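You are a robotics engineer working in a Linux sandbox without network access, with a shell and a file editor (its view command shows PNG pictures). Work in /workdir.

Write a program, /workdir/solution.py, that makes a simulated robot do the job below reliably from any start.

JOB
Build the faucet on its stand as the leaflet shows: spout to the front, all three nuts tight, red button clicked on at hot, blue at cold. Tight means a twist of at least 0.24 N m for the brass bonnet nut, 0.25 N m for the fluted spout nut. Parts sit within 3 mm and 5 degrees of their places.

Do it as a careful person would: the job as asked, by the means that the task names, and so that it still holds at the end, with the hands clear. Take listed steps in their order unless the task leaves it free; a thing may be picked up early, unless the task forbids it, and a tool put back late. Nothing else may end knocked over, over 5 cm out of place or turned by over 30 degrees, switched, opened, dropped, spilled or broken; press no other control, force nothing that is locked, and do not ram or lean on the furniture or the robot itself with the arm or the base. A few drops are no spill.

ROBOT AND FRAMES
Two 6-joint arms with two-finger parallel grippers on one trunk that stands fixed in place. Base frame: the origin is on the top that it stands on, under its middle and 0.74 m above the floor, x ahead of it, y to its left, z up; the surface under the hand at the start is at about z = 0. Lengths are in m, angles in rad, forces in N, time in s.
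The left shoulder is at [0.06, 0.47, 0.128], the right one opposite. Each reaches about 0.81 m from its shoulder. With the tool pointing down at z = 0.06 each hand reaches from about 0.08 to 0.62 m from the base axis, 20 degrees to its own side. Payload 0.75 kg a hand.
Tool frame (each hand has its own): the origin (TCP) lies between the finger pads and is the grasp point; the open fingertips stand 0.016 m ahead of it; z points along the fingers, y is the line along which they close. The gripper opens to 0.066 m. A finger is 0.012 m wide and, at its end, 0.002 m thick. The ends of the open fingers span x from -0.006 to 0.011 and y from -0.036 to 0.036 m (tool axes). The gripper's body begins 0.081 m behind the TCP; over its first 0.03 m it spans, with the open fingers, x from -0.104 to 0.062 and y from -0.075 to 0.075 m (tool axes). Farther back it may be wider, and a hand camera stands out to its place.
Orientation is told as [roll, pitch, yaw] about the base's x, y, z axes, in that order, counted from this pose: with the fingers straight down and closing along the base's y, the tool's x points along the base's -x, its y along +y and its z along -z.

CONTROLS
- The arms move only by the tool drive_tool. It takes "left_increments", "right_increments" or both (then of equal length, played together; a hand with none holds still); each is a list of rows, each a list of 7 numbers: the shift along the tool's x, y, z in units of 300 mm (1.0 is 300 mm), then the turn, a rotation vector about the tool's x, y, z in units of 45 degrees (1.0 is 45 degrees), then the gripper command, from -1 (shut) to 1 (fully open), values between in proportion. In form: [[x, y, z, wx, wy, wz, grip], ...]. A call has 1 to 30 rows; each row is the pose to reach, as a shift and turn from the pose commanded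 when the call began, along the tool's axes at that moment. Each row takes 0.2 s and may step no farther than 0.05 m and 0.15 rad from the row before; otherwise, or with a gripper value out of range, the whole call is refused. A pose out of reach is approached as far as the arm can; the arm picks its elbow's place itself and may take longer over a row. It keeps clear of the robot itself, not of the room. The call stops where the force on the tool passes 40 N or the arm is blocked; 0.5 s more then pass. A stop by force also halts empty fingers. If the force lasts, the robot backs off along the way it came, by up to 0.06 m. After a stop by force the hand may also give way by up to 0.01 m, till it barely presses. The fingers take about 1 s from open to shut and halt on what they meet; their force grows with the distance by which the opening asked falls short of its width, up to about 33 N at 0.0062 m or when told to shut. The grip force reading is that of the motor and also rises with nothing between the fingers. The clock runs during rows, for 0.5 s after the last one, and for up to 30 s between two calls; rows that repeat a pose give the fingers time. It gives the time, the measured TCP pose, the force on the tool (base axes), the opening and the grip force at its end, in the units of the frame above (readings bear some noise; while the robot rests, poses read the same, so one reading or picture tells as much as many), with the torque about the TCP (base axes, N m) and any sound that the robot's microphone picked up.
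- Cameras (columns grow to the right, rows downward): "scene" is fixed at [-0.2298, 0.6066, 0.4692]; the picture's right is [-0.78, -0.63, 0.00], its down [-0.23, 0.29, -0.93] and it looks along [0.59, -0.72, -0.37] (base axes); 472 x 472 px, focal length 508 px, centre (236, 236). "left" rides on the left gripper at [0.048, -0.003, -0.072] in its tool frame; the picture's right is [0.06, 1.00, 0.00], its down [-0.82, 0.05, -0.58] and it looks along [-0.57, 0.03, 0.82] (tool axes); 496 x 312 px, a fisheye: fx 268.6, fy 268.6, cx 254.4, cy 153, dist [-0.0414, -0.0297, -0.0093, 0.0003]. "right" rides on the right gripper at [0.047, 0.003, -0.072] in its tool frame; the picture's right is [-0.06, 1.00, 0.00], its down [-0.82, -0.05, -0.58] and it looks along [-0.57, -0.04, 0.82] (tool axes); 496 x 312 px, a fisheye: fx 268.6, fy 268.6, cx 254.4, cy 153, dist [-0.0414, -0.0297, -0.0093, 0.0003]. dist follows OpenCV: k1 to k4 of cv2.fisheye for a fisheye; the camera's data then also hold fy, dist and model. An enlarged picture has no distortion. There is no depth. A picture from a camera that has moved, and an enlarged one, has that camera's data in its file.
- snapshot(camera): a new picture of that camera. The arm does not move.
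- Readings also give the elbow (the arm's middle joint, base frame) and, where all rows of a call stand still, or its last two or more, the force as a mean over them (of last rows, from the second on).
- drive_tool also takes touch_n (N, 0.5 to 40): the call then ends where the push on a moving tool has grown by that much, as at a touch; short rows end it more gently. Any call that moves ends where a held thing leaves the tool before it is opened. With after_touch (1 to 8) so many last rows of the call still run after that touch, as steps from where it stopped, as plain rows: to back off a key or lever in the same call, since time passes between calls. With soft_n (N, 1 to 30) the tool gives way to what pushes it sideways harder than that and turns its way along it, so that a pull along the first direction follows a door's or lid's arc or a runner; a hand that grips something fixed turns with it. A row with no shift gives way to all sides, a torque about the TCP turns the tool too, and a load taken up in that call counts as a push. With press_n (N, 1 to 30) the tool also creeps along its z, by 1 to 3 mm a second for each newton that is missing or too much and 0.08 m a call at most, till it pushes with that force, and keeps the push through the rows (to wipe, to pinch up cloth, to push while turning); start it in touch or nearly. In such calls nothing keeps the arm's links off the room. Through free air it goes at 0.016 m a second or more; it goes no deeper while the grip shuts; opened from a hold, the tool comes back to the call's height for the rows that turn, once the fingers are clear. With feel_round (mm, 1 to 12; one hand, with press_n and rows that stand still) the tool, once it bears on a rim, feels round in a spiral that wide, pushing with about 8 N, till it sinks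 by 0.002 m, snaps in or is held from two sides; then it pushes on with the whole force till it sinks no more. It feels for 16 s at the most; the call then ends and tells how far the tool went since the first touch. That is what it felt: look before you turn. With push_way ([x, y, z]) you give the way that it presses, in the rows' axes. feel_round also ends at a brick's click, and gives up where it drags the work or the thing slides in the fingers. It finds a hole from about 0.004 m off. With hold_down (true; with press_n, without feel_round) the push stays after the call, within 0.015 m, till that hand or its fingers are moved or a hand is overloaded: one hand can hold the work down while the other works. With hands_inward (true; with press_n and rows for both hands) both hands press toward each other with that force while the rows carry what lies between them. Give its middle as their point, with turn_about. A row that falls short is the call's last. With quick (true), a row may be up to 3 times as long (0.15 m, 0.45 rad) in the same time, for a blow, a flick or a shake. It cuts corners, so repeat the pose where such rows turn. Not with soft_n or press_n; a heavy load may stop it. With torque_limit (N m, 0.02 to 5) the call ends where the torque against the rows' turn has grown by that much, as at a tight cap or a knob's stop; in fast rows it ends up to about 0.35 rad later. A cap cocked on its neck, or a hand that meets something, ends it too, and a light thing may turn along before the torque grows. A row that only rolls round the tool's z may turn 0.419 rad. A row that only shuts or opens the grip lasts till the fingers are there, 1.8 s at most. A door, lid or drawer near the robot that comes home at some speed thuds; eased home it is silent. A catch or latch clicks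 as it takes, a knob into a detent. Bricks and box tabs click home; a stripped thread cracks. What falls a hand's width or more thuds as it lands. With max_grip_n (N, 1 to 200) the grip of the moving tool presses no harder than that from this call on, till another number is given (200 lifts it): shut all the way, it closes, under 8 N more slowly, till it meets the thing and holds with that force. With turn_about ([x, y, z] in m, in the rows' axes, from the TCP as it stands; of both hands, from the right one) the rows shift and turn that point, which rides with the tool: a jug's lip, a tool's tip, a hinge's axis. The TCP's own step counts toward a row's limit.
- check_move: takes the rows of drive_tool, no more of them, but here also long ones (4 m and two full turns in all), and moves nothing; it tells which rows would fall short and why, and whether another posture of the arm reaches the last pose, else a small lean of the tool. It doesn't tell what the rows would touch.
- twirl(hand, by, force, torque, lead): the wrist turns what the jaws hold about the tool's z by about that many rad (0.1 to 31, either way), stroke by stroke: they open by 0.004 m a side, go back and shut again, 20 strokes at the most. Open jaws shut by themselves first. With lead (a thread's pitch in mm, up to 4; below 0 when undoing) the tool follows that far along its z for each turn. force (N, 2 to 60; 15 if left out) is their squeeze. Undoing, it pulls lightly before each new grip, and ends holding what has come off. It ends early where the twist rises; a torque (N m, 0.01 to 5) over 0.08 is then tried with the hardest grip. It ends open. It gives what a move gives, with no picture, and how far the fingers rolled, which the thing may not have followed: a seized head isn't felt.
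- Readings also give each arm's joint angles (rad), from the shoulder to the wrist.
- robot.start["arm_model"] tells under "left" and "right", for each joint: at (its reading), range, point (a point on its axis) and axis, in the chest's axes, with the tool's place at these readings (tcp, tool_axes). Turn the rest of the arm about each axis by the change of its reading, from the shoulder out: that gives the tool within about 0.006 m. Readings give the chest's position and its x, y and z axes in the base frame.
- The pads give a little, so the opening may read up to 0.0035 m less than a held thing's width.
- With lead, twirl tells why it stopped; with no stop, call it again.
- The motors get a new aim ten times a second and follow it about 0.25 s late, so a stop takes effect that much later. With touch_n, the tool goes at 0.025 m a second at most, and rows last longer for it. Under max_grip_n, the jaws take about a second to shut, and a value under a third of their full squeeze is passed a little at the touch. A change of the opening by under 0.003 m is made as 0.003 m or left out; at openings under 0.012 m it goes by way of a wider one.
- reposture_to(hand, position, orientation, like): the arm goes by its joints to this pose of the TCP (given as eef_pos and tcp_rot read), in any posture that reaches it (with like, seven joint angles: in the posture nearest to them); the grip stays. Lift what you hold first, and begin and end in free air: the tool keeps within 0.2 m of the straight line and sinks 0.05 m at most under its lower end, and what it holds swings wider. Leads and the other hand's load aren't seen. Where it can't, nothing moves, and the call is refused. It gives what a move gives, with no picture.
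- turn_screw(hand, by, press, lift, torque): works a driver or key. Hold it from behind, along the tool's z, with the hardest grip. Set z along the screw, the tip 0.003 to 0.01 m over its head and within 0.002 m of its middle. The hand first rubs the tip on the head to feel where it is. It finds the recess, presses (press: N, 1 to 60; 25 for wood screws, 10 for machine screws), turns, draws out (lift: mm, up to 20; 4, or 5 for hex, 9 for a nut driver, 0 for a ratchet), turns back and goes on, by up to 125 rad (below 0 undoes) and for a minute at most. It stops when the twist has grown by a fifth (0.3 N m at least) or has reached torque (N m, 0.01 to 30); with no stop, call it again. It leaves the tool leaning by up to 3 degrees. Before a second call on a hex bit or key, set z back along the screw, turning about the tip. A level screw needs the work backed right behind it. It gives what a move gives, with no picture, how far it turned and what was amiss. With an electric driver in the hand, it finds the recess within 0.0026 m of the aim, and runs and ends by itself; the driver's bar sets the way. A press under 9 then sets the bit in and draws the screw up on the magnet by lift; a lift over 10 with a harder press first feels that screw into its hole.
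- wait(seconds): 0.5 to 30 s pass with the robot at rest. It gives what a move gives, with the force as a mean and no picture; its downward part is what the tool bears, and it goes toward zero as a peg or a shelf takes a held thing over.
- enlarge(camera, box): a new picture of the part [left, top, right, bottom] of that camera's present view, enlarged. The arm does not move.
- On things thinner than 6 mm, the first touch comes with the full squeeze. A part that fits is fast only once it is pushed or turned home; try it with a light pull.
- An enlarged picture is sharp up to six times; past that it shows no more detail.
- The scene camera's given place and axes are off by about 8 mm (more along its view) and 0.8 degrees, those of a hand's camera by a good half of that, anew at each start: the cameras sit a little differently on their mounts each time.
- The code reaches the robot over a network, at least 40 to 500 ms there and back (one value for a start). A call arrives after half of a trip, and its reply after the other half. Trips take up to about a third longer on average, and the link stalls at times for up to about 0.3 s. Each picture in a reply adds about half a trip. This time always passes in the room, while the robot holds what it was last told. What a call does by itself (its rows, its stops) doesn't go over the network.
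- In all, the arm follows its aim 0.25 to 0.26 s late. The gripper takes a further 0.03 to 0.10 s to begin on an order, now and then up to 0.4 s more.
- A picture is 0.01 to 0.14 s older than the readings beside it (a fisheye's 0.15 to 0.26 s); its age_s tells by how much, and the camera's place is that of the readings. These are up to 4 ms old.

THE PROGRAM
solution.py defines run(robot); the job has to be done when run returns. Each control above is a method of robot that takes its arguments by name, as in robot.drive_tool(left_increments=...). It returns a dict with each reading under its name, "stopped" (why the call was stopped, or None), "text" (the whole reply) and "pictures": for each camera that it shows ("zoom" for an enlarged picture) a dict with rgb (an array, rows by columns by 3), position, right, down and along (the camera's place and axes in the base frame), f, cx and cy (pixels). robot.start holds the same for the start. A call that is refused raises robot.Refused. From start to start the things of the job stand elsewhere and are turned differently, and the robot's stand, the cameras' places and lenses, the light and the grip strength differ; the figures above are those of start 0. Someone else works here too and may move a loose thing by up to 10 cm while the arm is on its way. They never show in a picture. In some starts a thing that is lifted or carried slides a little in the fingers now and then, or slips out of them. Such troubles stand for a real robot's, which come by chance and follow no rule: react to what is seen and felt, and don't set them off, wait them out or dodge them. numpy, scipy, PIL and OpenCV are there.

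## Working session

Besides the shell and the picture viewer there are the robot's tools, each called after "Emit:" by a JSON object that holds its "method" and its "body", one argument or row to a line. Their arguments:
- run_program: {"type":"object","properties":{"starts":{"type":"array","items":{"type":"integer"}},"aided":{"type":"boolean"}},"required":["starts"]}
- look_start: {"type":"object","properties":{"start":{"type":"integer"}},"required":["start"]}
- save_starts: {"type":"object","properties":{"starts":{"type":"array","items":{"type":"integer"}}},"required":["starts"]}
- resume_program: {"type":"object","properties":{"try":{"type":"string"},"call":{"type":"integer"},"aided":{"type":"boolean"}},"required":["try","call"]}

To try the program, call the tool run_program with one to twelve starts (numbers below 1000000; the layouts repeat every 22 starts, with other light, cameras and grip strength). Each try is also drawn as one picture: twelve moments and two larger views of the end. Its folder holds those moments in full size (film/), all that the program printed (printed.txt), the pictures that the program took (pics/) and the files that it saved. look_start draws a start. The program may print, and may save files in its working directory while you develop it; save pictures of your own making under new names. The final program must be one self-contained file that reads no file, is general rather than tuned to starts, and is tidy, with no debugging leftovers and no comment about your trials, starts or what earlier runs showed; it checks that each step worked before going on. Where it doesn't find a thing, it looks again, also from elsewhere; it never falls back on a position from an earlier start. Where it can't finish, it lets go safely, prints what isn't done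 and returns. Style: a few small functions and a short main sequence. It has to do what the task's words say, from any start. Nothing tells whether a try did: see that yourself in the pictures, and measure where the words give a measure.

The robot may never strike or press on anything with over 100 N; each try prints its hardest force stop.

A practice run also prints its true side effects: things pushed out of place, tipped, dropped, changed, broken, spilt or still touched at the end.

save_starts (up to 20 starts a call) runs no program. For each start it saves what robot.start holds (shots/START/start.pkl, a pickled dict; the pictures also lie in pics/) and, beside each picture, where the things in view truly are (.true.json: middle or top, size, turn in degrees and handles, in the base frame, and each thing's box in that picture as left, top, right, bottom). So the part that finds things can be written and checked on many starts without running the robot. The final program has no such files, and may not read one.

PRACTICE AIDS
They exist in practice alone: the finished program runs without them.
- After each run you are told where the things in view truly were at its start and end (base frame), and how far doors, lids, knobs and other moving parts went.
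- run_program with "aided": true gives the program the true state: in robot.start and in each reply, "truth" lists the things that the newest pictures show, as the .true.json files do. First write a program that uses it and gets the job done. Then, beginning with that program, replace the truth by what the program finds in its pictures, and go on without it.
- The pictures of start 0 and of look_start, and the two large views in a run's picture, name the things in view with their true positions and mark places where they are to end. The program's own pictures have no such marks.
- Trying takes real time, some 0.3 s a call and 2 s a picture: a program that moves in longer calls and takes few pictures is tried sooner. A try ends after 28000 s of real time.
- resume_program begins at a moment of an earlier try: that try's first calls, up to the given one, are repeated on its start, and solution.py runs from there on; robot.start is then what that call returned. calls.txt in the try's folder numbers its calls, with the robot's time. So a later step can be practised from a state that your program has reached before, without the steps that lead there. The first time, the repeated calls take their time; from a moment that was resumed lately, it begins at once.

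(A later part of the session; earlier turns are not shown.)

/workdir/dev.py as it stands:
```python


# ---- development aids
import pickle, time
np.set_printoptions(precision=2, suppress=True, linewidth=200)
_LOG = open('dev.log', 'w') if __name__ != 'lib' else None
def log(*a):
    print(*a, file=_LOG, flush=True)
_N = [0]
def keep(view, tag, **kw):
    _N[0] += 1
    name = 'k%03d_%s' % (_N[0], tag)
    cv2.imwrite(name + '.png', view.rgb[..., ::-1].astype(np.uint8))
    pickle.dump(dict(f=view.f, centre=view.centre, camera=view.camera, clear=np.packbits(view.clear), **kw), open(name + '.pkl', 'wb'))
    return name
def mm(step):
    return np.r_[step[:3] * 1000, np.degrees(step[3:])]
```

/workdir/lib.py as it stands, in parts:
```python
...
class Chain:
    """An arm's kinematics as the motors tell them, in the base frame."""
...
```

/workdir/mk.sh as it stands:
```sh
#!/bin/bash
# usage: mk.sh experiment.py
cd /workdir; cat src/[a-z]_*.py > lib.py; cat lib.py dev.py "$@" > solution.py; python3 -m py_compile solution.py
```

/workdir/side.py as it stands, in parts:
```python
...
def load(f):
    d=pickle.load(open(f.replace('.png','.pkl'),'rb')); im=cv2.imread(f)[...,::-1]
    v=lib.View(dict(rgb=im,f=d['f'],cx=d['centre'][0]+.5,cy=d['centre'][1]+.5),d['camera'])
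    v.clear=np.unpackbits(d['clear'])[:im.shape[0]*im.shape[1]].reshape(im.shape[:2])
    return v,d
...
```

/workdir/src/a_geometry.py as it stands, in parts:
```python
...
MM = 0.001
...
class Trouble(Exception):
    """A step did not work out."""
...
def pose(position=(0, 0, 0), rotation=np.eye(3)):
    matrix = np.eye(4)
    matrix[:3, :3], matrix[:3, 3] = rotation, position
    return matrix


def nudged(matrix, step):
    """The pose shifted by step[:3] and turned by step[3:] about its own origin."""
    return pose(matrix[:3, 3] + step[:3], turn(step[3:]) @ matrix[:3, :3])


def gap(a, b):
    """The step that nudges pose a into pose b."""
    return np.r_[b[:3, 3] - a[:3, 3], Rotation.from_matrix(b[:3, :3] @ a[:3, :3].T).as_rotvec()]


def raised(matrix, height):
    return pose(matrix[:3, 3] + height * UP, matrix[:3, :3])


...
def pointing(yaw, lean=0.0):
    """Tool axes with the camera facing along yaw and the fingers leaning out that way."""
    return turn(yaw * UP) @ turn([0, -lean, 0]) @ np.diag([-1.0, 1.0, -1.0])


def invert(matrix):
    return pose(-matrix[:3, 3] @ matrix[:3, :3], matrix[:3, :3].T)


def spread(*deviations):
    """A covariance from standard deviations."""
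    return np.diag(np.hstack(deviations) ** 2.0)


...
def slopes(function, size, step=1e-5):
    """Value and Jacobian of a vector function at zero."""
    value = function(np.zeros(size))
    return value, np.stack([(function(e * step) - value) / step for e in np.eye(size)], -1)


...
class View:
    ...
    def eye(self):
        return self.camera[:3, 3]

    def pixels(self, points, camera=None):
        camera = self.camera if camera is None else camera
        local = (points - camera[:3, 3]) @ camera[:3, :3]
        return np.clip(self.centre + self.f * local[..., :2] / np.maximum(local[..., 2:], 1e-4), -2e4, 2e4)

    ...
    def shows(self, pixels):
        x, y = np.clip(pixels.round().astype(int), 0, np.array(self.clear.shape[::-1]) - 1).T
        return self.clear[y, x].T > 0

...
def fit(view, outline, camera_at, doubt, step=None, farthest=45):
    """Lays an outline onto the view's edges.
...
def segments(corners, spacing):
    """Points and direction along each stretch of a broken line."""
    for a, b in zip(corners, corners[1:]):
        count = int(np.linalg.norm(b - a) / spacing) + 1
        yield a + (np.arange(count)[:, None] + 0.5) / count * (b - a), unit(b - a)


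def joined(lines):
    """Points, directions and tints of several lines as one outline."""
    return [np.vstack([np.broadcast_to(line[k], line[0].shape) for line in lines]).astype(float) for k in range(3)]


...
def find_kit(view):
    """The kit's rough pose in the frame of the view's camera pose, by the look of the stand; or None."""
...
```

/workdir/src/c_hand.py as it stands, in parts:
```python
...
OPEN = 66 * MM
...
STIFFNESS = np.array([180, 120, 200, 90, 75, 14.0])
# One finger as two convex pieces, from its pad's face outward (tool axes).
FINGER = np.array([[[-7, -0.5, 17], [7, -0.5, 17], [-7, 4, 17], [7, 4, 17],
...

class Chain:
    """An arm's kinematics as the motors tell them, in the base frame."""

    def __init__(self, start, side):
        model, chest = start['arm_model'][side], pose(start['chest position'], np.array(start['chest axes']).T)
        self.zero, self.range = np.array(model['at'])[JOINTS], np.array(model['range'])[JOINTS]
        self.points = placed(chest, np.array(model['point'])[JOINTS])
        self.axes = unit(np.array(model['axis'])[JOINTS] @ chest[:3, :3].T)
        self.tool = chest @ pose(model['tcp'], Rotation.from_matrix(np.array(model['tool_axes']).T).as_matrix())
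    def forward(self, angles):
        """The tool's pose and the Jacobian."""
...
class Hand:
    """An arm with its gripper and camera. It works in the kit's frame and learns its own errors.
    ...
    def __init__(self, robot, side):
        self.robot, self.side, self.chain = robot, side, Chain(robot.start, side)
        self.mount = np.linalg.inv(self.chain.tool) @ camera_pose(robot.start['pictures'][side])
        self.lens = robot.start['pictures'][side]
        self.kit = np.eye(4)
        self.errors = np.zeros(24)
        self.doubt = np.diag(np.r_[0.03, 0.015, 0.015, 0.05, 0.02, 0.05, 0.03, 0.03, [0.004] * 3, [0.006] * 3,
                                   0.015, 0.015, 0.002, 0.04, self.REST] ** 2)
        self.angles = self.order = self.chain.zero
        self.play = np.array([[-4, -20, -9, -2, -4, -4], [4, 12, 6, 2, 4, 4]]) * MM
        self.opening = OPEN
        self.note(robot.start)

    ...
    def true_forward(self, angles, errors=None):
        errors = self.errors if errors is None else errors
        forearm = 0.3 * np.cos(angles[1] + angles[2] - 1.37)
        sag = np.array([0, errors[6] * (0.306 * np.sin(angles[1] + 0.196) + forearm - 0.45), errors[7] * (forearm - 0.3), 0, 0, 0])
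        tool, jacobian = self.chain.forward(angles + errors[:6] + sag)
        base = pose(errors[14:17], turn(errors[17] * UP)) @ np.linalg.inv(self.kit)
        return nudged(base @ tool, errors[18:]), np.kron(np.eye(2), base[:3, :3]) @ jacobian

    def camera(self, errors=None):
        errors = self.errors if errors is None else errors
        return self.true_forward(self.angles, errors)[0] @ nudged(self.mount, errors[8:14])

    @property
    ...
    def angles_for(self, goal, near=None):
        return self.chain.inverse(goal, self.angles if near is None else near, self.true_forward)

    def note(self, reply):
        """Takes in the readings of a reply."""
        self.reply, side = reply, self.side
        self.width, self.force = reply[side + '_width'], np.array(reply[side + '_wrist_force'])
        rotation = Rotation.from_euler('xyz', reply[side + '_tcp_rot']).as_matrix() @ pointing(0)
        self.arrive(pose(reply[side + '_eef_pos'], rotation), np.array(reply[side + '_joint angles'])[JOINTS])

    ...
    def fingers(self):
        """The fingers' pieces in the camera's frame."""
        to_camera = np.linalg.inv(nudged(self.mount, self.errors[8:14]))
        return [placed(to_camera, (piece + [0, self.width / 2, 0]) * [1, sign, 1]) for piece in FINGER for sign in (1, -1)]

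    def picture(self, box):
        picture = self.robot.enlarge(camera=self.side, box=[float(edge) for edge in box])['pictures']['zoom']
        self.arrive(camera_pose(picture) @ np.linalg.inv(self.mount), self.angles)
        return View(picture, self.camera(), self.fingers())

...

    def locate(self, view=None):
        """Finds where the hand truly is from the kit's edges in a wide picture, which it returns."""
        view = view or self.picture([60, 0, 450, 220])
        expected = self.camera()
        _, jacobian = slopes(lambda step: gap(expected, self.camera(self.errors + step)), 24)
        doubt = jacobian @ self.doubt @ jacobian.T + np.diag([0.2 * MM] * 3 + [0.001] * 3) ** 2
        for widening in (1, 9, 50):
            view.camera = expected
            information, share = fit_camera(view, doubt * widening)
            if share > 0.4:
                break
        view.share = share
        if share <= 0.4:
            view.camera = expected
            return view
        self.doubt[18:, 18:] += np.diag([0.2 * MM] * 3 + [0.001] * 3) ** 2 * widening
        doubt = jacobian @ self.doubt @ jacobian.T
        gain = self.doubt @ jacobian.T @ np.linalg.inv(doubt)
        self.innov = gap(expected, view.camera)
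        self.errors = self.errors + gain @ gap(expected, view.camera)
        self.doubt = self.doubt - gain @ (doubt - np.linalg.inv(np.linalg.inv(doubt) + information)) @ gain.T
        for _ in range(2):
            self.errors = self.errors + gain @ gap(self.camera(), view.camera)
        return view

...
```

View /workdir/v/a.png

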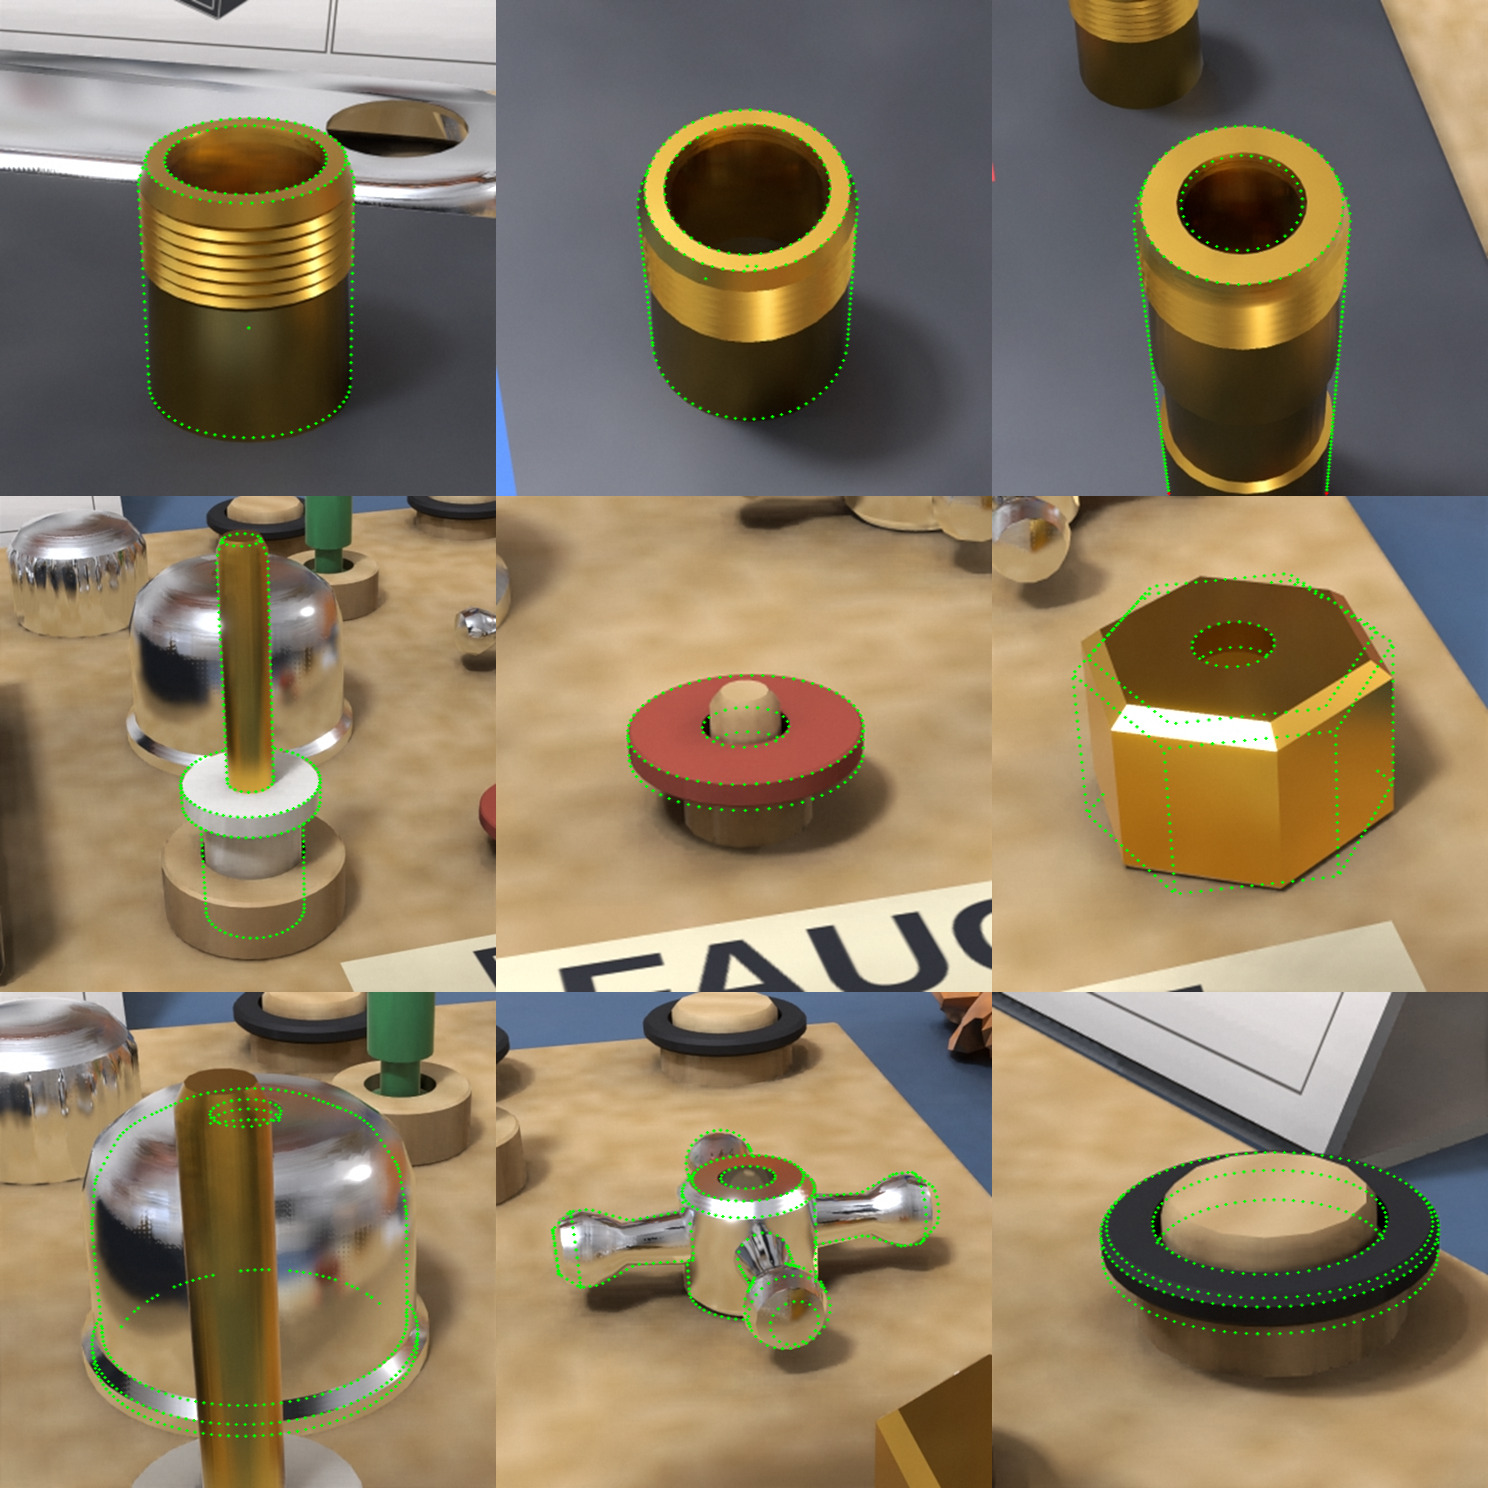

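View /workdir/v/b.png

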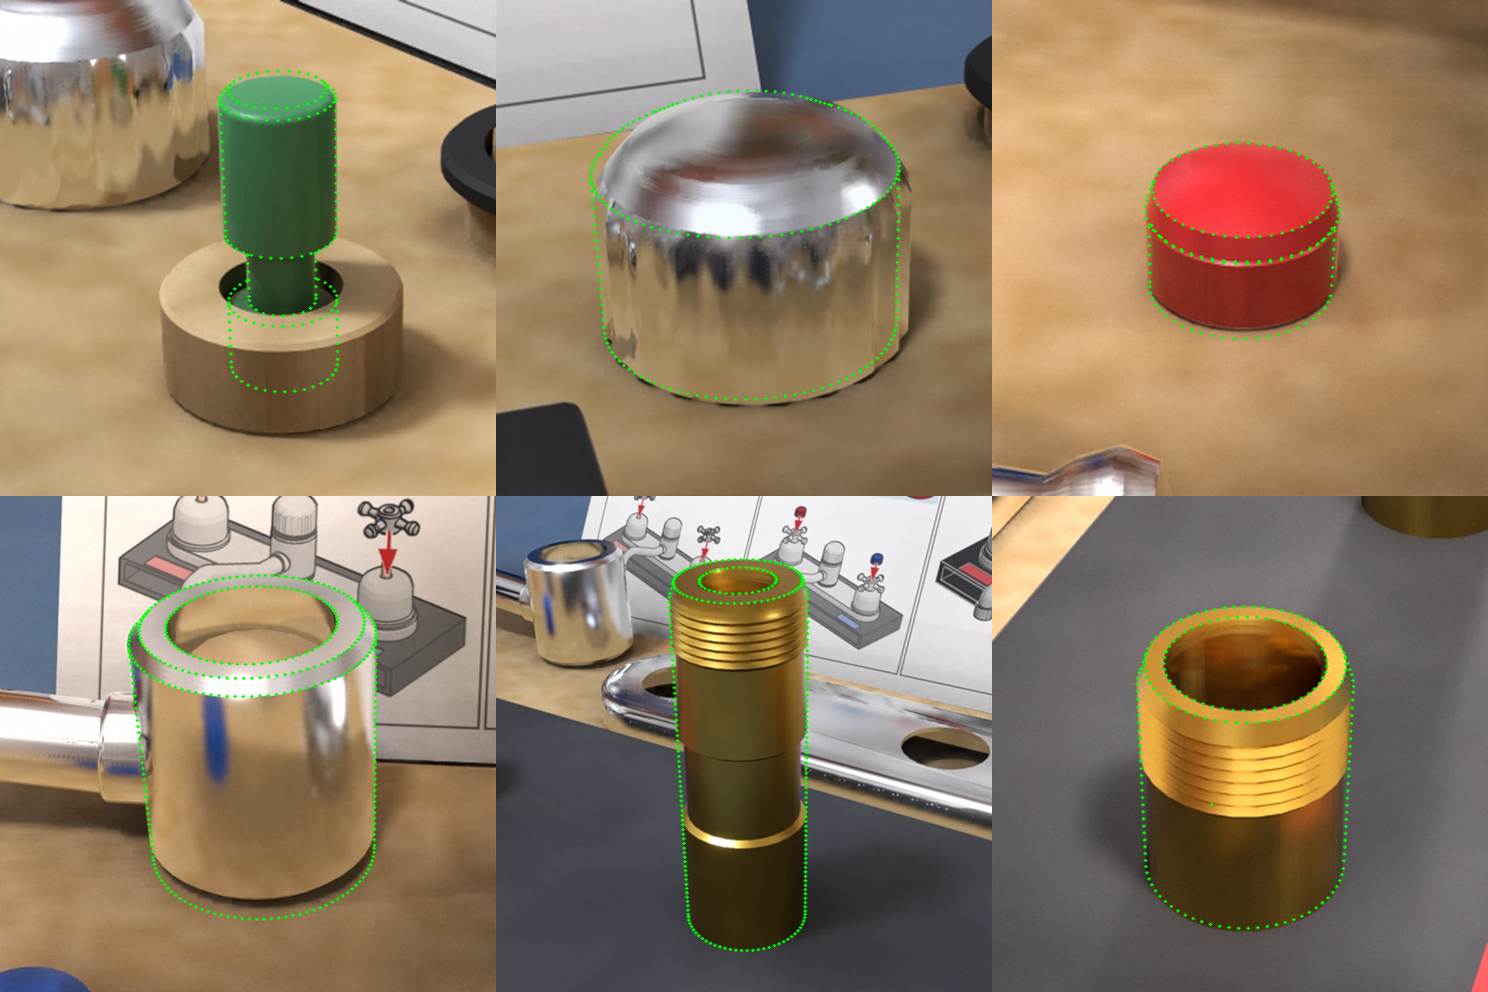

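```bash
cd /workdir; python3 - <<'EOF'
s=open('src/c_hand.py').read()
a=s.index("# One finger as two convex pieces"); b=s.index("class Chain")
s=s[:a]+'''# One finger, from its pad's face outward (tool axes): as two convex pieces, and the edge of its tip.
FINGER = np.array([[[-3.8, -0.4, 16.8], [7.6, -0.4, 16.8], [-3.8, 2.8, 16.8], [7.6, 2.8, 16.8],
                    [-11, -0.4, -25], [19, -0.4, -25], [-11, 22, -25], [19, 22, -25]],
                   [[-11, 2, -20], [19, 2, -20], [-11, 22, -20], [19, 22, -20],
                    [-14, 2, -58], [19, 2, -58], [-14, 50, -50], [19, 50, -45]]]) * MM
FINGERTIP = np.array([[7, 0, 16.3], [-3.2, 0, 16.3], [-6.7, 0, -5]]) * MM


'''+s[b:]
a=s.index("    def locate("); 
s=s[:a]+'''    def learn(self, quantity, step, information):
        """Takes in that quantity(errors), a pose, was seen a step away from where it was expected."""
        seen = nudged(quantity(self.errors), step)
        _, jacobian = slopes(lambda more: gap(quantity(self.errors), quantity(self.errors + more)), 24)
        doubt = jacobian @ self.doubt @ jacobian.T
        gain = self.doubt @ jacobian.T @ np.linalg.inv(doubt)
        self.doubt = self.doubt - gain @ (doubt - np.linalg.inv(np.linalg.inv(doubt) + information)) @ gain.T
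        for _ in range(3):
            self.errors = self.errors + gain @ gap(quantity(self.errors), seen)

    def locate(self, view=None):
        """Finds where the hand truly is from the kit's edges in a wide picture, which it returns."""
        view = view or self.picture([60, 0, 450, 220])
        _, jacobian = slopes(lambda more: gap(view.camera, self.camera(self.errors + more)), 24)
        for widening in (1, 9, 50):
            rest = spread([0.2 * MM] * 3, [0.001] * 3) * widening
            doubt = jacobian @ self.doubt @ jacobian.T * widening + rest
            step, information, view.share = fit(view, kit_outline, lambda more: nudged(view.camera, more), doubt)
            if view.share > 0.4:
                self.doubt[18:, 18:] += rest
                self.learn(self.camera, step, information)
                view.camera = self.camera()
                self.innov = step
                break
        return view

    def find_fingertips(self):
        """Finds how the camera sits from where it sees the fingertips."""
        view = self.picture([120, 20, 390, 290])
        view.clear[3:-3, 3:-3] = 1
        tips = [(FINGERTIP[::sign] + [0, self.width / 2, 0]) * [1, sign, 1] for sign in (1, -1)]
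        outline = joined([(points, along, -0.6) for tip in tips for points, along in segments(tip, 0.5 * MM)])
        step, information, view.share = fit(view, lambda eye: outline, lambda more: nudged(self.seat(self.errors), more), self.doubt[8:14, 8:14])
        self.innov = step
        if view.share > 0.5:
            self.learn(self.seat, step, information / 10)
        return view

    # ---- moving

    def send(self, orders, **options):
        """Drives through joint orders; tells whether nothing stopped it."""
        for first in range(0, len(orders), 30):
            start, batch = invert(self.chain.forward(self.order)[0]), orders[first:first + 30]
            steps = [gap(np.eye(4), start @ self.chain.forward(order)[0]) for order in batch]
            rows = [[*map(float, step / ([0.3] * 3 + [np.pi / 4] * 3)), 2 * self.opening / OPEN - 1] for step in steps]
            self.note(self.robot.drive_tool(**{self.side + '_increments': rows}, **options))
            self.order = batch[-1]
            if self.reply['stopped']:
                self.guess_order()
                return False
        return True

    def guess_order(self):
        """After a call that chose its own end: the pose now commanded, told by the motors' pull."""
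        tool, jacobian = self.chain.forward(self.angles)
        moment = self.reply[self.side + '_moment'] - np.cross(0.2 * tool[:3, 2], self.force)
        self.order = self.angles + self.bias - jacobian.T @ np.r_[self.force, moment] / STIFFNESS

    def follow(self, path, rest=1, free=True, **options):
        """Goes through joint angles, leading each joint by its play in the way that it turns."""
        orders, last, lead = [], self.angles, self.order - self.angles
        way, run = np.zeros(6), np.zeros(6)
        for angles in path:
            turning = abs(angles - last) > 5e-4
            run = np.where(turning & (np.sign(angles - last) != way), 0, run) + turning * abs(angles - last)
            way = np.where(turning, np.sign(angles - last), way)
            lead = np.where(turning, self.bias + way * self.play, lead)
            last = np.where(turning, angles, last)
            orders.append(np.clip(last + lead, *self.chain.range.T))
        done = self.send(orders + orders[-1:] * rest, **options)
        if done and free:
            excess = (self.order - self.angles - lead) * (run > 0.008)
            self.bias, self.play = self.bias + 0.5 * excess, np.clip(self.play + 0.15 * excess * way, 0.001, 0.03)
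        return done

    def path(self, goals, pace):
        """Joint angles along straight lines through the poses."""
        start, path = self.tool, [self.angles]
        for goal in goals:
            step = gap(start, goal)
            count = int(max(np.linalg.norm(step[:3]) / pace, np.linalg.norm(step[3:]) / 0.11)) + 1
            for k in range(count):
                path.append(self.angles_for(nudged(start, step * (k + 1) / count), path[-1]))
                if path[-1] is None:
                    raise Trouble('a place is out of reach')
            start = goal
        return path[1:]

    def move(self, *goals, pace=30 * MM, **options):
        return self.follow(self.path(goals, pace), **options)

    def jaws(self, opening, force=200):
        self.opening = opening
        return self.send([self.order], max_grip_n=force)
'''
s=s.replace("""        self.play = np.array([[-4, -20, -9, -2, -4, -4], [4, 12, 6, 2, 4, 4]]) * MM
""","""        self.bias, self.play = np.array([[0, -3, -1, 0, 0, 0], [3, 15, 7, 2, 3, 4]]) / 1000
""")
s=s.replace("""    def camera(self, errors=None):
        errors = self.errors if errors is None else errors
        return self.true_forward(self.angles, errors)[0] @ nudged(self.mount, errors[8:14])
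""","""    def seat(self, errors):
        \"\"\"The camera's pose on the tool.\"\"\"
        return nudged(self.mount, errors[8:14])

    def camera(self, errors=None):
        errors = self.errors if errors is None else errors
        return self.true_forward(self.angles, errors)[0] @ self.seat(errors)
""")
s=s.replace("np.linalg.inv(nudged(self.mount, self.errors[8:14]))","invert(self.seat(self.errors))")
s=s.replace("np.linalg.inv(self.chain.tool)","invert(self.chain.tool)").replace("np.linalg.inv(self.kit)","invert(self.kit)").replace("np.linalg.inv(self.mount)","invert(self.mount)")
s=s.replace("""np.diag(np.r_[0.03, 0.015, 0.015, 0.05, 0.02, 0.05, 0.03, 0.03, [0.004] * 3, [0.006] * 3,
                                   0.015, 0.015, 0.002, 0.04, self.REST] ** 2)""","""spread(0.03, 0.015, 0.015, 0.05, 0.02, 0.05, 0.03, 0.03, [0.004] * 3, [0.006] * 3,
                            0.03, 0.03, 0.002, 0.08, self.REST)""")
open('src/c_hand.py','w').write(s)
EOF
cat >> dev.py <<'EOF'

class Spy:
    """Counts calls, logs texts."""
    def __init__(self, robot, n=0):
        self._r, self.n, self.start, self.Refused, self.truth = robot, n, robot.start, robot.Refused, robot.start.get('truth')
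    def __getattr__(self, name):
        f = getattr(self._r, name)
        def call(**kw):
            r = f(**kw); self.n += 1
            if r.get('truth'): self.truth = r['truth']
            extra = [l for l in r['text'].split('\n') if not l.startswith(('time', 'left_', 'right_', 'chest', 'truth')) and name != 'enlarge']
            if extra: log('   #%d %s:' % (self.n, name), ' | '.join(extra)[:500])
            return r
        return call
def checkpoint(robot, tag, *hands, **kw):
    state = [{k: v for k, v in h.__dict__.items() if k != 'robot'} for h in hands]
    pickle.dump((robot.n, state, kw), open('cp_%s.pkl' % tag, 'wb')); log('CHECKPOINT', tag, robot.n)
def restore(robot, path):
    n, state, kw = pickle.load(open('/workdir/runs/' + path, 'rb')); robot = Spy(robot, n); hands = []
    for d in state:
        h = Hand.__new__(Hand); h.__dict__.update(d); h.robot = robot; hands.append(h)
    return (robot, *hands, kw)
def draw(view, shape, place):
    cam = invert(place) @ view.camera
    px = view.pixels(shape.outline(cam[:3, 3])[0], cam)
    im = np.ascontiguousarray(view.rgb.astype(np.uint8)[..., ::-1])
    for p in px[view.shows(px)]: cv2.circle(im, tuple(int(t) for t in np.round(p * 8)), 8, (0, 255, 0), -1, cv2.LINE_AA, 3)
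    return im
def keep_fit(view, tag, shape, place, **kw):
    name = keep(view, tag, place=place, **kw); cv2.imwrite('o' + name[1:] + '.jpg', draw(view, shape, place)[::-1, ::-1])
def true_near(robot, name, P):
    K = np.array([0.289 + (0.1 if [t for t in robot.start.get('truth', []) + (robot.truth or []) if 'gasket' in t['name'] and t['centre'][0] > 0.34 and t['centre'][2] < 0.03] else 0), -0.08, 0])
    best = None
    for t in robot.truth or []:
        c = np.array(t['centre']) - K
        if name in t['name'] and (best is None or np.linalg.norm(c - P) < np.linalg.norm(best[0] - P)): best = (c, t)
    return None if best is None else (name, (best[0] * 1000).round(1), 'z', best[1]['foot_top_z'], 'yaw', best[1]['yaw'], 'tilt', best[1]['tilt'])
EOF
cat > ex.py <<'EOF'

def calibrate(robot):
    L, R = Hand(robot, 'left'), Hand(robot, 'right')
    L.move(pose([0.22, 0.33, 0.27], pointing(-0.5)))
    R.move(pose([0.33, -0.15, 0.28], pointing(0)))
    v = R.picture([20, 0, 490, 200])
    L.kit = R.kit = find_kit(v)
    for h, sg in ((R, -1), (L, 1)):
        if h is L:
            L.errors[14:18] = R.errors[14:18]
        for y, z, yaw, lean in ((0.15, 0.22, 0, 0), (0.15, 0.22, 0.7, 0), (0.28, 0.2, 1.5, 0), (0.25, 0.16, -0.5, 0), (0.2, 0.15, 0.3, 0.35), (0.25, 0.14, 1.0, 0.3), (0.22, 0.14, 0, 0)):
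            if h is L: y = max(y, 0.22)
            h.move(pose([0.0, sg * y, z], pointing(-sg * yaw, lean)))
            v = h.locate()
            log(h.side, 'share %.2f' % v.share, 'innov', mm(h.innov), 'cam', mm(h.errors[8:14]))
        for w in (66, 30, 66):
            h.jaws(w * MM)
            v = h.find_fingertips(); keep(v, 'tips', width=h.width, seat=h.seat(h.errors))
            log('tips', w, 'share %.2f' % v.share, mm(h.innov), 'cam', mm(h.errors[8:14]), 'sd', mm(np.sqrt(np.diag(h.doubt)[8:14])))
        for y, z, yaw, lean in ((0.28, 0.2, 1.5, 0), (0.25, 0.16, -0.5, 0)):
            h.move(pose([0.0, sg * y, z], pointing(-sg * yaw, lean)))
            v = h.locate()
            log(h.side, 'share %.2f' % v.share, 'innov', mm(h.innov), 'cam', mm(h.errors[8:14]))
        h.move(pose([-0.05, sg * 0.35, 0.27], pointing(-sg * 0.5)))
    return L, R
EOF
cat > e3.py <<'EOF'

def run(robot):
    robot = Spy(robot)
    L, R = calibrate(robot)
    checkpoint(robot, 'cal', L, R)
    goal = pose([0, -0.1016, 0.14], pointing(0.8))
    R.move(raised(goal, 0.02)); R.locate()
    for mode, off, pace in (('vertical', [0, 0, 0.015], 0.004), ('slant', [0.006, -0.006, 0.015], 0.004), ('slantfast', [0.006, -0.006, 0.015], 0.01)):
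        for k in range(7):
            R.move(nudged(goal, np.r_[off, 0, 0, 0]))
            R.move(goal, pace=pace, rest=2)
            log(mode, mm(gap(R.tool, goal)), (R.order - R.angles) * 1000, R.bias * 1000, R.play * 1000)
EOF
./mk.sh ex.py e3.py
```

```text
(no output)
```

Emit:
{"method": "run_program", "body": {
  "starts": [0,2],
  "aided": true
}}

```text
start 0: the program crashed; ended at 77 s after 53 calls; force stops 0; side effects: none; picture: runs/010_start0/film.png
truly, at the start (base frame, m): chrome deck plate middle [0.409, -0.08, 0.019], turned -90.0 degrees; valve cartridge middle [0.246, 0.115, 0.047], turned -90.0 degrees; fiber gasket middle [0.246, 0.172, 0.022], turned -90.0 degrees; chrome dome middle [0.316, 0.128, 0.031], turned -90.0 degrees; cross handle middle [0.329, 0.218, 0.022], turned -90.0 degrees; spout seal ring middle [0.44, -0.325, 0.022], turned -90.0 degrees; valve cartridge middle [0.246, -0.275, 0.047], turned -90.0 degrees; fiber gasket middle [0.246, -0.332, 0.022], turned -90.0 degrees; chrome dome middle [0.316, -0.288, 0.031], turned -90.0 degrees; cross handle middle [0.329, -0.378, 0.022], turned -90.0 degrees; spout seal ring middle [0.44, -0.395, 0.022], turned -90.0 degrees; swing spout middle [0.439, 0.169, 0.045], turned -180.0 degrees; spray diverter middle [0.384, -0.33, 0.03], turned -90.0 degrees; brass bonnet nut middle [0.252, 0.246, 0.023], turned -22.0 degrees; red index button middle [0.382, 0.185, 0.019], turned -90.0 degrees; brass bonnet nut middle [0.252, -0.395, 0.023], turned -90.0 degrees
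truly, at the end (base frame, m): chrome deck plate middle [0.409, -0.08, 0.019], turned -90.0 degrees; valve cartridge middle [0.246, 0.115, 0.047], turned -90.0 degrees; fiber gasket middle [0.246, 0.172, 0.022], turned -90.0 degrees; chrome dome middle [0.316, 0.128, 0.031], turned -90.0 degrees; cross handle middle [0.329, 0.218, 0.022], turned -90.0 degrees; spout seal ring middle [0.44, -0.325, 0.022], turned -90.0 degrees; valve cartridge middle [0.246, -0.275, 0.047], turned -90.0 degrees; fiber gasket middle [0.246, -0.332, 0.022], turned -90.0 degrees; chrome dome middle [0.316, -0.288, 0.031], turned -90.0 degrees; cross handle middle [0.329, -0.378, 0.022], turned -90.0 degrees; spout seal ring middle [0.44, -0.395, 0.022], turned -90.0 degrees; swing spout middle [0.439, 0.169, 0.045], turned -180.0 degrees; spray diverter middle [0.384, -0.33, 0.03], turned -90.0 degrees; brass bonnet nut middle [0.252, 0.246, 0.023], turned -22.0 degrees; red index button middle [0.382, 0.185, 0.019], turned -90.0 degrees; brass bonnet nut middle [0.252, -0.395, 0.023], turned -90.0 degrees
Traceback (most recent call last):
  File "solution.py", line 615, in run
    checkpoint(robot, 'cal', L, R)
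    ~~~~~~~~~~^^^^^^^^^^^^^^^^^^^^
  File "solution.py", line 565, in checkpoint
    pickle.dump((robot.n, state, kw), open('cp_%s.pkl' % tag, 'wb')); log('CHECKPOINT', tag, robot.n)
    ~~~~~~~~~~~^^^^^^^^^^^^^^^^^^^^^^^^^^^^^^^^^^^^^^^^^^^^^^^^^^^^^
_pickle.PicklingError: Can't pickle <class '<run_path>.Chain'>: import of module '<run_path>' failed

start 2: the program crashed; ended at 90 s after 53 calls; force stops 0; side effects: none; picture: runs/010_start2/film.png
truly, at the start (base frame, m): chrome deck plate middle [0.509, -0.08, 0.019], turned -90.0 degrees; valve cartridge middle [0.346, 0.115, 0.047], turned -90.0 degrees; fiber gasket middle [0.346, 0.172, 0.022], turned -90.0 degrees; chrome dome middle [0.416, 0.128, 0.031], turned -90.0 degrees; cross handle middle [0.277, 0.137, 0.01], turned 45.0 degrees; spout seal ring middle [0.54, -0.325, 0.022], turned -90.0 degrees; valve cartridge middle [0.346, -0.275, 0.047], turned -90.0 degrees; fiber gasket middle [0.346, -0.332, 0.022], turned -90.0 degrees; chrome dome middle [0.416, -0.288, 0.031], turned -90.0 degrees; cross handle middle [0.435, -0.404, 0.022], turned 153.0 degrees; spout seal ring middle [0.54, -0.395, 0.022], turned -90.0 degrees; swing spout middle [0.539, 0.169, 0.045], turned -180.0 degrees; spray diverter middle [0.581, -0.4, 0.018], turned 70.0 degrees; brass bonnet nut middle [0.348, 0.242, 0.023], turned 44.0 degrees; red index button middle [0.482, 0.185, 0.019], turned -90.0 degrees; brass bonnet nut middle [0.352, -0.395, 0.023], turned -90.0 degrees
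truly, at the end (base frame, m): chrome deck plate middle [0.509, -0.08, 0.019], turned -90.0 degrees; valve cartridge middle [0.346, 0.115, 0.047], turned -90.0 degrees; fiber gasket middle [0.346, 0.172, 0.022], turned -90.0 degrees; chrome dome middle [0.416, 0.128, 0.031], turned -90.0 degrees; cross handle middle [0.277, 0.137, 0.01], turned 45.0 degrees; spout seal ring middle [0.54, -0.325, 0.022], turned -90.0 degrees; valve cartridge middle [0.346, -0.275, 0.047], turned -90.0 degrees; fiber gasket middle [0.346, -0.332, 0.022], turned -90.0 degrees; chrome dome middle [0.416, -0.288, 0.031], turned -90.0 degrees; cross handle middle [0.435, -0.404, 0.022], turned 153.0 degrees; spout seal ring middle [0.54, -0.395, 0.022], turned -90.0 degrees; swing spout middle [0.539, 0.169, 0.045], turned -180.0 degrees; spray diverter middle [0.581, -0.4, 0.018], turned 70.0 degrees; brass bonnet nut middle [0.348, 0.242, 0.023], turned 44.0 degrees; red index button middle [0.482, 0.185, 0.019], turned -90.0 degrees; brass bonnet nut middle [0.352, -0.395, 0.023], turned -90.0 degrees
Traceback (most recent call last):
  File "solution.py", line 615, in run
    checkpoint(robot, 'cal', L, R)
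    ~~~~~~~~~~^^^^^^^^^^^^^^^^^^^^
  File "solution.py", line 565, in checkpoint
    pickle.dump((robot.n, state, kw), open('cp_%s.pkl' % tag, 'wb')); log('CHECKPOINT', tag, robot.n)
    ~~~~~~~~~~~^^^^^^^^^^^^^^^^^^^^^^^^^^^^^^^^^^^^^^^^^^^^^^^^^^^^^
_pickle.PicklingError: Can't pickle <class '<run_path>.Chain'>: import of module '<run_path>' failed
```

```bash
cd /workdir; cat runs/010_start0/dev.log runs/010_start2/dev.log | cut -c1-200; python3 - <<'EOF'
s=open('dev.py').read()
s=s.replace("state = [{k: v for k, v in h.__dict__.items() if k != 'robot'} for h in hands]","state = [{k: (v.__dict__ if k == 'chain' else v) for k, v in h.__dict__.items() if k != 'robot'} for h in hands]")
s=s.replace("h.robot = robot; hands.append(h)","h.robot = robot; h.chain = Chain.__new__(Chain); h.chain.__dict__.update(d['chain']); hands.append(h)")
open('dev.py','w').write(s)
EOF
./mk.sh ex.py e3.py
```

```text
   #1 drive_tool: left joints allow a turn about the tool's z of: [3.142, -2.793]
   #2 drive_tool: right joints allow a turn about the tool's z of: [2.094, -3.84]
   #4 drive_tool: right joints allow a turn about the tool's z of: [2.269, -3.665]
right share 0.97 innov [17.18  4.38  3.66 -0.86  1.89  0.4 ] cam [-0.31  0.11 -2.91  0.09  0.1   0.  ]
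   #6 drive_tool: right joints allow a turn about the tool's z of: [2.967, -2.967]
right share 0.87 innov [ 2.79 -6.91 -0.82  0.45 -0.09 -0.07] cam [ 8.77 -0.47 -2.36  0.42 -0.35  0.03]
   #8 drive_tool: right joints allow a turn about the tool's z of: [4.014, -1.92]
right share 0.83 innov [ 1.21  0.27 -0.91  0.06 -0.17 -0.08] cam [ 8.25 -0.28 -1.58  0.5  -0.3   0.05]
   #10 drive_tool: right joints allow a turn about the tool's z of: [1.92, -4.014]
right share 0.96 innov [ 0.49 -0.57  0.7   0.02  0.2   0.28] cam [ 7.93 -0.1  -1.94  0.56 -0.25  0.04]
   #12 drive_tool: right joints allow a turn about the tool's z of: [2.443, -3.491]
right share 0.92 innov [ 0.82  1.02  0.05  0.22 -0.01 -0.23] cam [ 7.71 -0.14  0.45  0.56 -0.26  0.04]
   #14 drive_tool: right joints allow a turn about the tool's z of: [3.665, -2.269]
right share 0.83 innov [ 0.49 -0.52  0.26 -0.01  0.17 -0.01] cam [ 7.74 -0.22  0.25  0.54 -0.27  0.04]
   #16 drive_tool: right joints allow a turn about the tool's z of: [2.443, -3.665]
right share 0.95 innov [-0.03 -0.52 -0.22  0.09 -0.05  0.39] cam [ 7.69 -0.21  0.16  0.54 -0.27  0.03]
   #18 drive_tool: right joints allow a turn about the tool's z of: [2.443, -3.665]
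tips 66 share 0.95 [-1.84  1.92 -0.64  0.01  0.05  0.66] cam [ 5.84  1.71 -0.48  0.55 -0.22  0.7 ] sd [0.16 0.29 0.23 0.07 0.07 0.21]
   #20 drive_tool: right joints allow a turn about the tool's z of: [2.443, -3.665]
tips 30 share 0.54 [-0.07 -0.07 -0.01 -0.01 -0.   -0.05] cam [ 5.77  1.64 -0.49  0.55 -0.22  0.65] sd [0.15 0.24 0.21 0.07 0.07 0.18]
   #22 drive_tool: right joints allow a turn about the tool's z of: [2.443, -3.665]
tips 66 share 0.98 [ 0.01  0.02 -0.02 -0.04  0.02  0.07] cam [ 5.78  1.66 -0.51  0.51 -0.2   0.72] sd [0.13 0.22 0.16 0.07 0.06 0.15]
   #24 drive_tool: right joints allow a turn about the tool's z of: [4.014, -1.92]
right share 0.84 innov [ 0.97 -0.9  -0.5   0.07 -0.11 -0.31] cam [ 5.79  1.71 -0.5   0.53 -0.2   0.73]
   #26 drive_tool: right joints allow a turn about the tool's z of: [1.92, -4.014]
right share 0.96 innov [-1.57  1.4   0.45  0.09  0.03  0.05] cam [ 5.8   1.68 -0.5   0.53 -0.18  0.71]
   #28 drive_tool: right joints allow a turn about the tool's z of: [3.316, -2.618]
   #29 drive_tool: left joints allow a turn about the tool's z of: [4.014, -2.094]
left share 0.87 innov [-13.12  -0.96   6.44   1.62  -3.71  -1.08] cam [ 0.29 -0.1  -2.31 -0.05 -0.05  0.01]
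   #31 drive_tool: left joints allow a turn about the tool's z of: [3.142, -2.793]
left share 0.90 innov [ 0.18  2.41  0.26  0.14 -0.05  0.2 ] cam [ 3.62 -0.68 -2.27 -0.04  0.12  0.02]
   #33 drive_tool: left joints allow a turn about the tool's z of: [2.269, -3.665]
left share 0.85 innov [ 0.5   2.35 -0.37 -0.23  0.03  0.12] cam [ 4.69 -2.04 -2.78 -0.15  0.01  0.02]
   #35 drive_tool: left joints allow a turn about the tool's z of: [4.363, -1.571]
left share 0.90 innov [0.65 1.17 0.17 0.13 0.12 0.12] cam [ 4.08 -2.24 -3.94 -0.22 -0.01  0.01]
   #37 drive_tool: left joints allow a turn about the tool's z of: [3.84, -2.094]
left share 0.79 innov [-1.83  1.16 -0.54 -0.    0.26 -0.09] cam [ 4.19 -2.45 -7.37 -0.22  0.    0.01]
   #39 drive_tool: left joints allow a turn about the tool's z of: [2.793, -3.142]
left share 0.87 innov [ 1.26  0.54  0.74 -0.12  0.01  0.04] cam [ 4.33 -2.22 -7.92 -0.22 -0.03  0.01]
   #41 drive_tool: left joints allow a turn about the tool's z of: [4.014, -2.094]
left share 0.85 innov [-0.51 -0.07  0.    0.14 -0.03  0.07] cam [ 4.4  -2.18 -7.69 -0.23 -0.04  0.  ]
   #43 drive_tool: left joints allow a turn about the tool's z of: [4.014, -2.094]
tips 66 share 0.96 [-2.    1.05 -2.3   0.06  0.02 -0.46] cam [ 2.4  -1.13 -9.99 -0.16 -0.02 -0.46] sd [0.17 0.29 0.27 0.07 0.07 0.22]
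   #45 drive_tool: left joints allow a turn about the tool's z of: [4.014, -2.094]
tips 30 share 0.52 [-0.15 -0.01 -0.02 -0.01 -0.    0.01] cam [  2.26  -1.15 -10.02  -0.17  -0.02  -0.45] sd [0.17 0.25 0.24 0.07 0.07 0.19]
   #47 drive_tool: left joints allow a turn about the tool's z of: [4.014, -2.094]
tips 66 share 0.98 [ 0.09  0.09 -0.05  0.05  0.01 -0.01] cam [  2.35  -1.05 -10.06  -0.12  -0.01  -0.46] sd [0.14 0.23 0.18 0.07 0.07 0.16]
   #49 drive_tool: left joints allow a turn about the tool's z of: [2.269, -3.665]
left share 0.85 innov [-0.44  2.19 -0.7  -0.02 -0.13 -0.02] cam [  2.33  -1.11 -10.06  -0.15   0.01  -0.48]
   #51 drive_tool: left joints allow a turn about the tool's z of: [4.363, -1.571]
left share 0.91 innov [ 0.98 -2.05  0.16  0.05  0.06 -0.16] cam [  2.36  -1.15 -10.05  -0.16   0.01  -0.49]
   #53 drive_tool: left joints allow a turn about the tool's z of: [3.316, -2.618]
   #1 drive_tool: left joints allow a turn about the tool's z of: [3.142, -2.793]
   #2 drive_tool: right joints allow a turn about the tool's z of: [2.094, -3.84]
   #4 drive_tool: right joints allow a turn about the tool's z of: [2.269, -3.665]
right share 0.94 innov [-0.   -3.71  2.28  0.41  0.66 -0.03] cam [-0.01 -0.08 -0.83  0.01  0.03  0.  ]
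   #6 drive_tool: right joints allow a turn about the tool's z of: [2.967, -2.967]
right share 0.87 innov [-0.1   1.97 -0.07  0.3   0.04 -0.05] cam [-2.75 -0.93 -0.99  0.09 -0.33  0.01]
   #8 drive_tool: right joints allow a turn about the tool's z of: [4.189, -1.745]
right share 0.84 innov [-2.37  0.74 -0.34  0.13 -0.16 -0.05] cam [-3.05 -0.86 -0.15  0.19 -0.33 -0.  ]
   #10 drive_tool: right joints allow a turn about the tool's z of: [2.094, -3.84]
right share 0.95 innov [ 1.24 -1.28  0.27  0.01  0.1   0.01] cam [-3.88 -0.54 -0.58  0.22 -0.31 -0.  ]
   #12 drive_tool: right joints allow a turn about the tool's z of: [2.618, -3.316]
right share 0.94 innov [-0.25  0.15 -0.21 -0.02  0.03  0.06] cam [-3.91 -0.5  -1.02  0.21 -0.3   0.  ]
   #14 drive_tool: right joints allow a turn about the tool's z of: [3.84, -2.269]
right share 0.85 innov [ 0.3   0.    0.47  0.03  0.19 -0.01] cam [-3.92 -0.56 -1.02  0.19 -0.32  0.  ]
   #16 drive_tool: right joints allow a turn about the tool's z of: [2.443, -3.491]
right share 0.95 innov [-0.11 -0.32  0.05  0.02  0.01  0.05] cam [-3.95 -0.59 -0.95  0.19 -0.32  0.  ]
   #18 drive_tool: right joints allow a turn about the tool's z of: [2.443, -3.491]
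tips 66 share 0.58 [-0.58 -1.15 -1.27 -0.04 -0.02 -0.28] cam [-4.53 -1.74 -2.22  0.15 -0.34 -0.28] sd [0.29 0.28 0.27 0.07 0.07 0.29]
   #20 drive_tool: right joints allow a turn about the tool's z of: [2.443, -3.491]
tips 30 share 0.55 [-1.1  -0.14  0.63 -0.    0.02  0.38] cam [-5.63 -1.88 -1.6   0.15 -0.32  0.09] sd [0.24 0.24 0.22 0.07 0.07 0.26]
   #22 drive_tool: right joints allow a turn about the tool's z of: [2.443, -3.491]
tips 66 share 0.84 [ 0.2  -0.07  0.39 -0.04 -0.02  0.  ] cam [-5.43 -1.95 -1.2   0.11 -0.35  0.1 ] sd [0.13 0.2  0.18 0.07 0.07 0.15]
   #24 drive_tool: right joints allow a turn about the tool's z of: [4.189, -1.745]
right share 0.84 innov [-0.63 -1.93 -0.57  0.   -0.17 -0.05] cam [-5.45 -1.89 -1.21  0.14 -0.32  0.11]
   #26 drive_tool: right joints allow a turn about the tool's z of: [2.094, -3.84]
right share 0.96 innov [1.01 1.86 0.56 0.05 0.09 0.01] cam [-5.45 -1.86 -1.22  0.15 -0.31  0.12]
   #28 drive_tool: right joints allow a turn about the tool's z of: [3.316, -2.618]
   #29 drive_tool: left joints allow a turn about the tool's z of: [3.84, -2.269]
left share 0.86 innov [  6.13   0.44 -12.99   2.17  -1.93  -1.73] cam [ 0.07 -0.02  3.13  0.02 -0.06  0.01]
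   #31 drive_tool: left joints allow a turn about the tool's z of: [3.142, -2.967]
left share 0.92 innov [-0.8  -3.37 -0.33  0.17  0.09 -0.07] cam [-4.66  0.33  3.04  0.18  0.07  0.  ]
   #33 drive_tool: left joints allow a turn about the tool's z of: [2.094, -3.84]
left share 0.85 innov [-1.16 -0.63 -0.34 -0.08 -0.3   0.03] cam [-5.34  0.29  4.06  0.02  0.18  0.01]
   #35 drive_tool: left joints allow a turn about the tool's z of: [4.189, -1.745]
left share 0.87 innov [ 0.3  -0.42  0.01 -0.11 -0.05  0.1 ] cam [-5.25  0.16  4.71  0.05  0.21  0.  ]
   #37 drive_tool: left joints allow a turn about the tool's z of: [3.665, -2.269]
left share 0.82 innov [ 2.98 -0.27 -1.11  0.37 -0.01  0.15] cam [-4.9   0.58  8.72  0.05  0.22  0.03]
   #39 drive_tool: left joints allow a turn about the tool's z of: [2.618, -3.316]
left share 0.81 innov [ 1.09  0.38  0.64 -0.14  0.17  0.06] cam [-4.8   0.75  8.22  0.06  0.18  0.03]
   #41 drive_tool: left joints allow a turn about the tool's z of: [3.84, -2.269]
left share 0.82 innov [-0.47 -0.06 -0.24  0.05 -0.04  0.04] cam [-4.75  0.79  8.37  0.06  0.17  0.03]
   #43 drive_tool: left joints allow a turn about the tool's z of: [3.84, -2.269]
tips 66 share 0.85 [-1.23 -0.58  0.87 -0.02 -0.   -0.25] cam [-5.98  0.22  9.24  0.04  0.17 -0.22] sd [0.14 0.32 0.31 0.07 0.07 0.26]
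   #45 drive_tool: left joints allow a turn about the tool's z of: [3.84, -2.269]
tips 30 share 0.51 [-0.14  0.1  -0.22  0.01 -0.01  0.09] cam [-6.12  0.32  9.02  0.05  0.16 -0.13] sd [0.12 0.2  0.21 0.07 0.07 0.16]
   #47 drive_tool: left joints allow a turn about the tool's z of: [3.84, -2.269]
tips 66 share 0.82 [ 0.18  0.01  0.23  0.03 -0.05 -0.03] cam [-5.94  0.33  9.25  0.08  0.11 -0.16] sd [0.11 0.19 0.18 0.07 0.07 0.14]
   #49 drive_tool: left joints allow a turn about the tool's z of: [2.094, -3.84]
left share 0.86 innov [ 0.41  0.6   0.36  0.06 -0.22 -0.08] cam [-5.99  0.26  9.24  0.04  0.16 -0.18]
   #51 drive_tool: left joints allow a turn about the tool's z of: [4.189, -1.745]
left share 0.87 innov [-0.49 -1.19  0.17 -0.1  -0.03  0.07] cam [-5.99  0.28  9.24  0.05  0.18 -0.17]
   #53 drive_tool: left joints allow a turn about the tool's z of: [3.142, -2.793]
```

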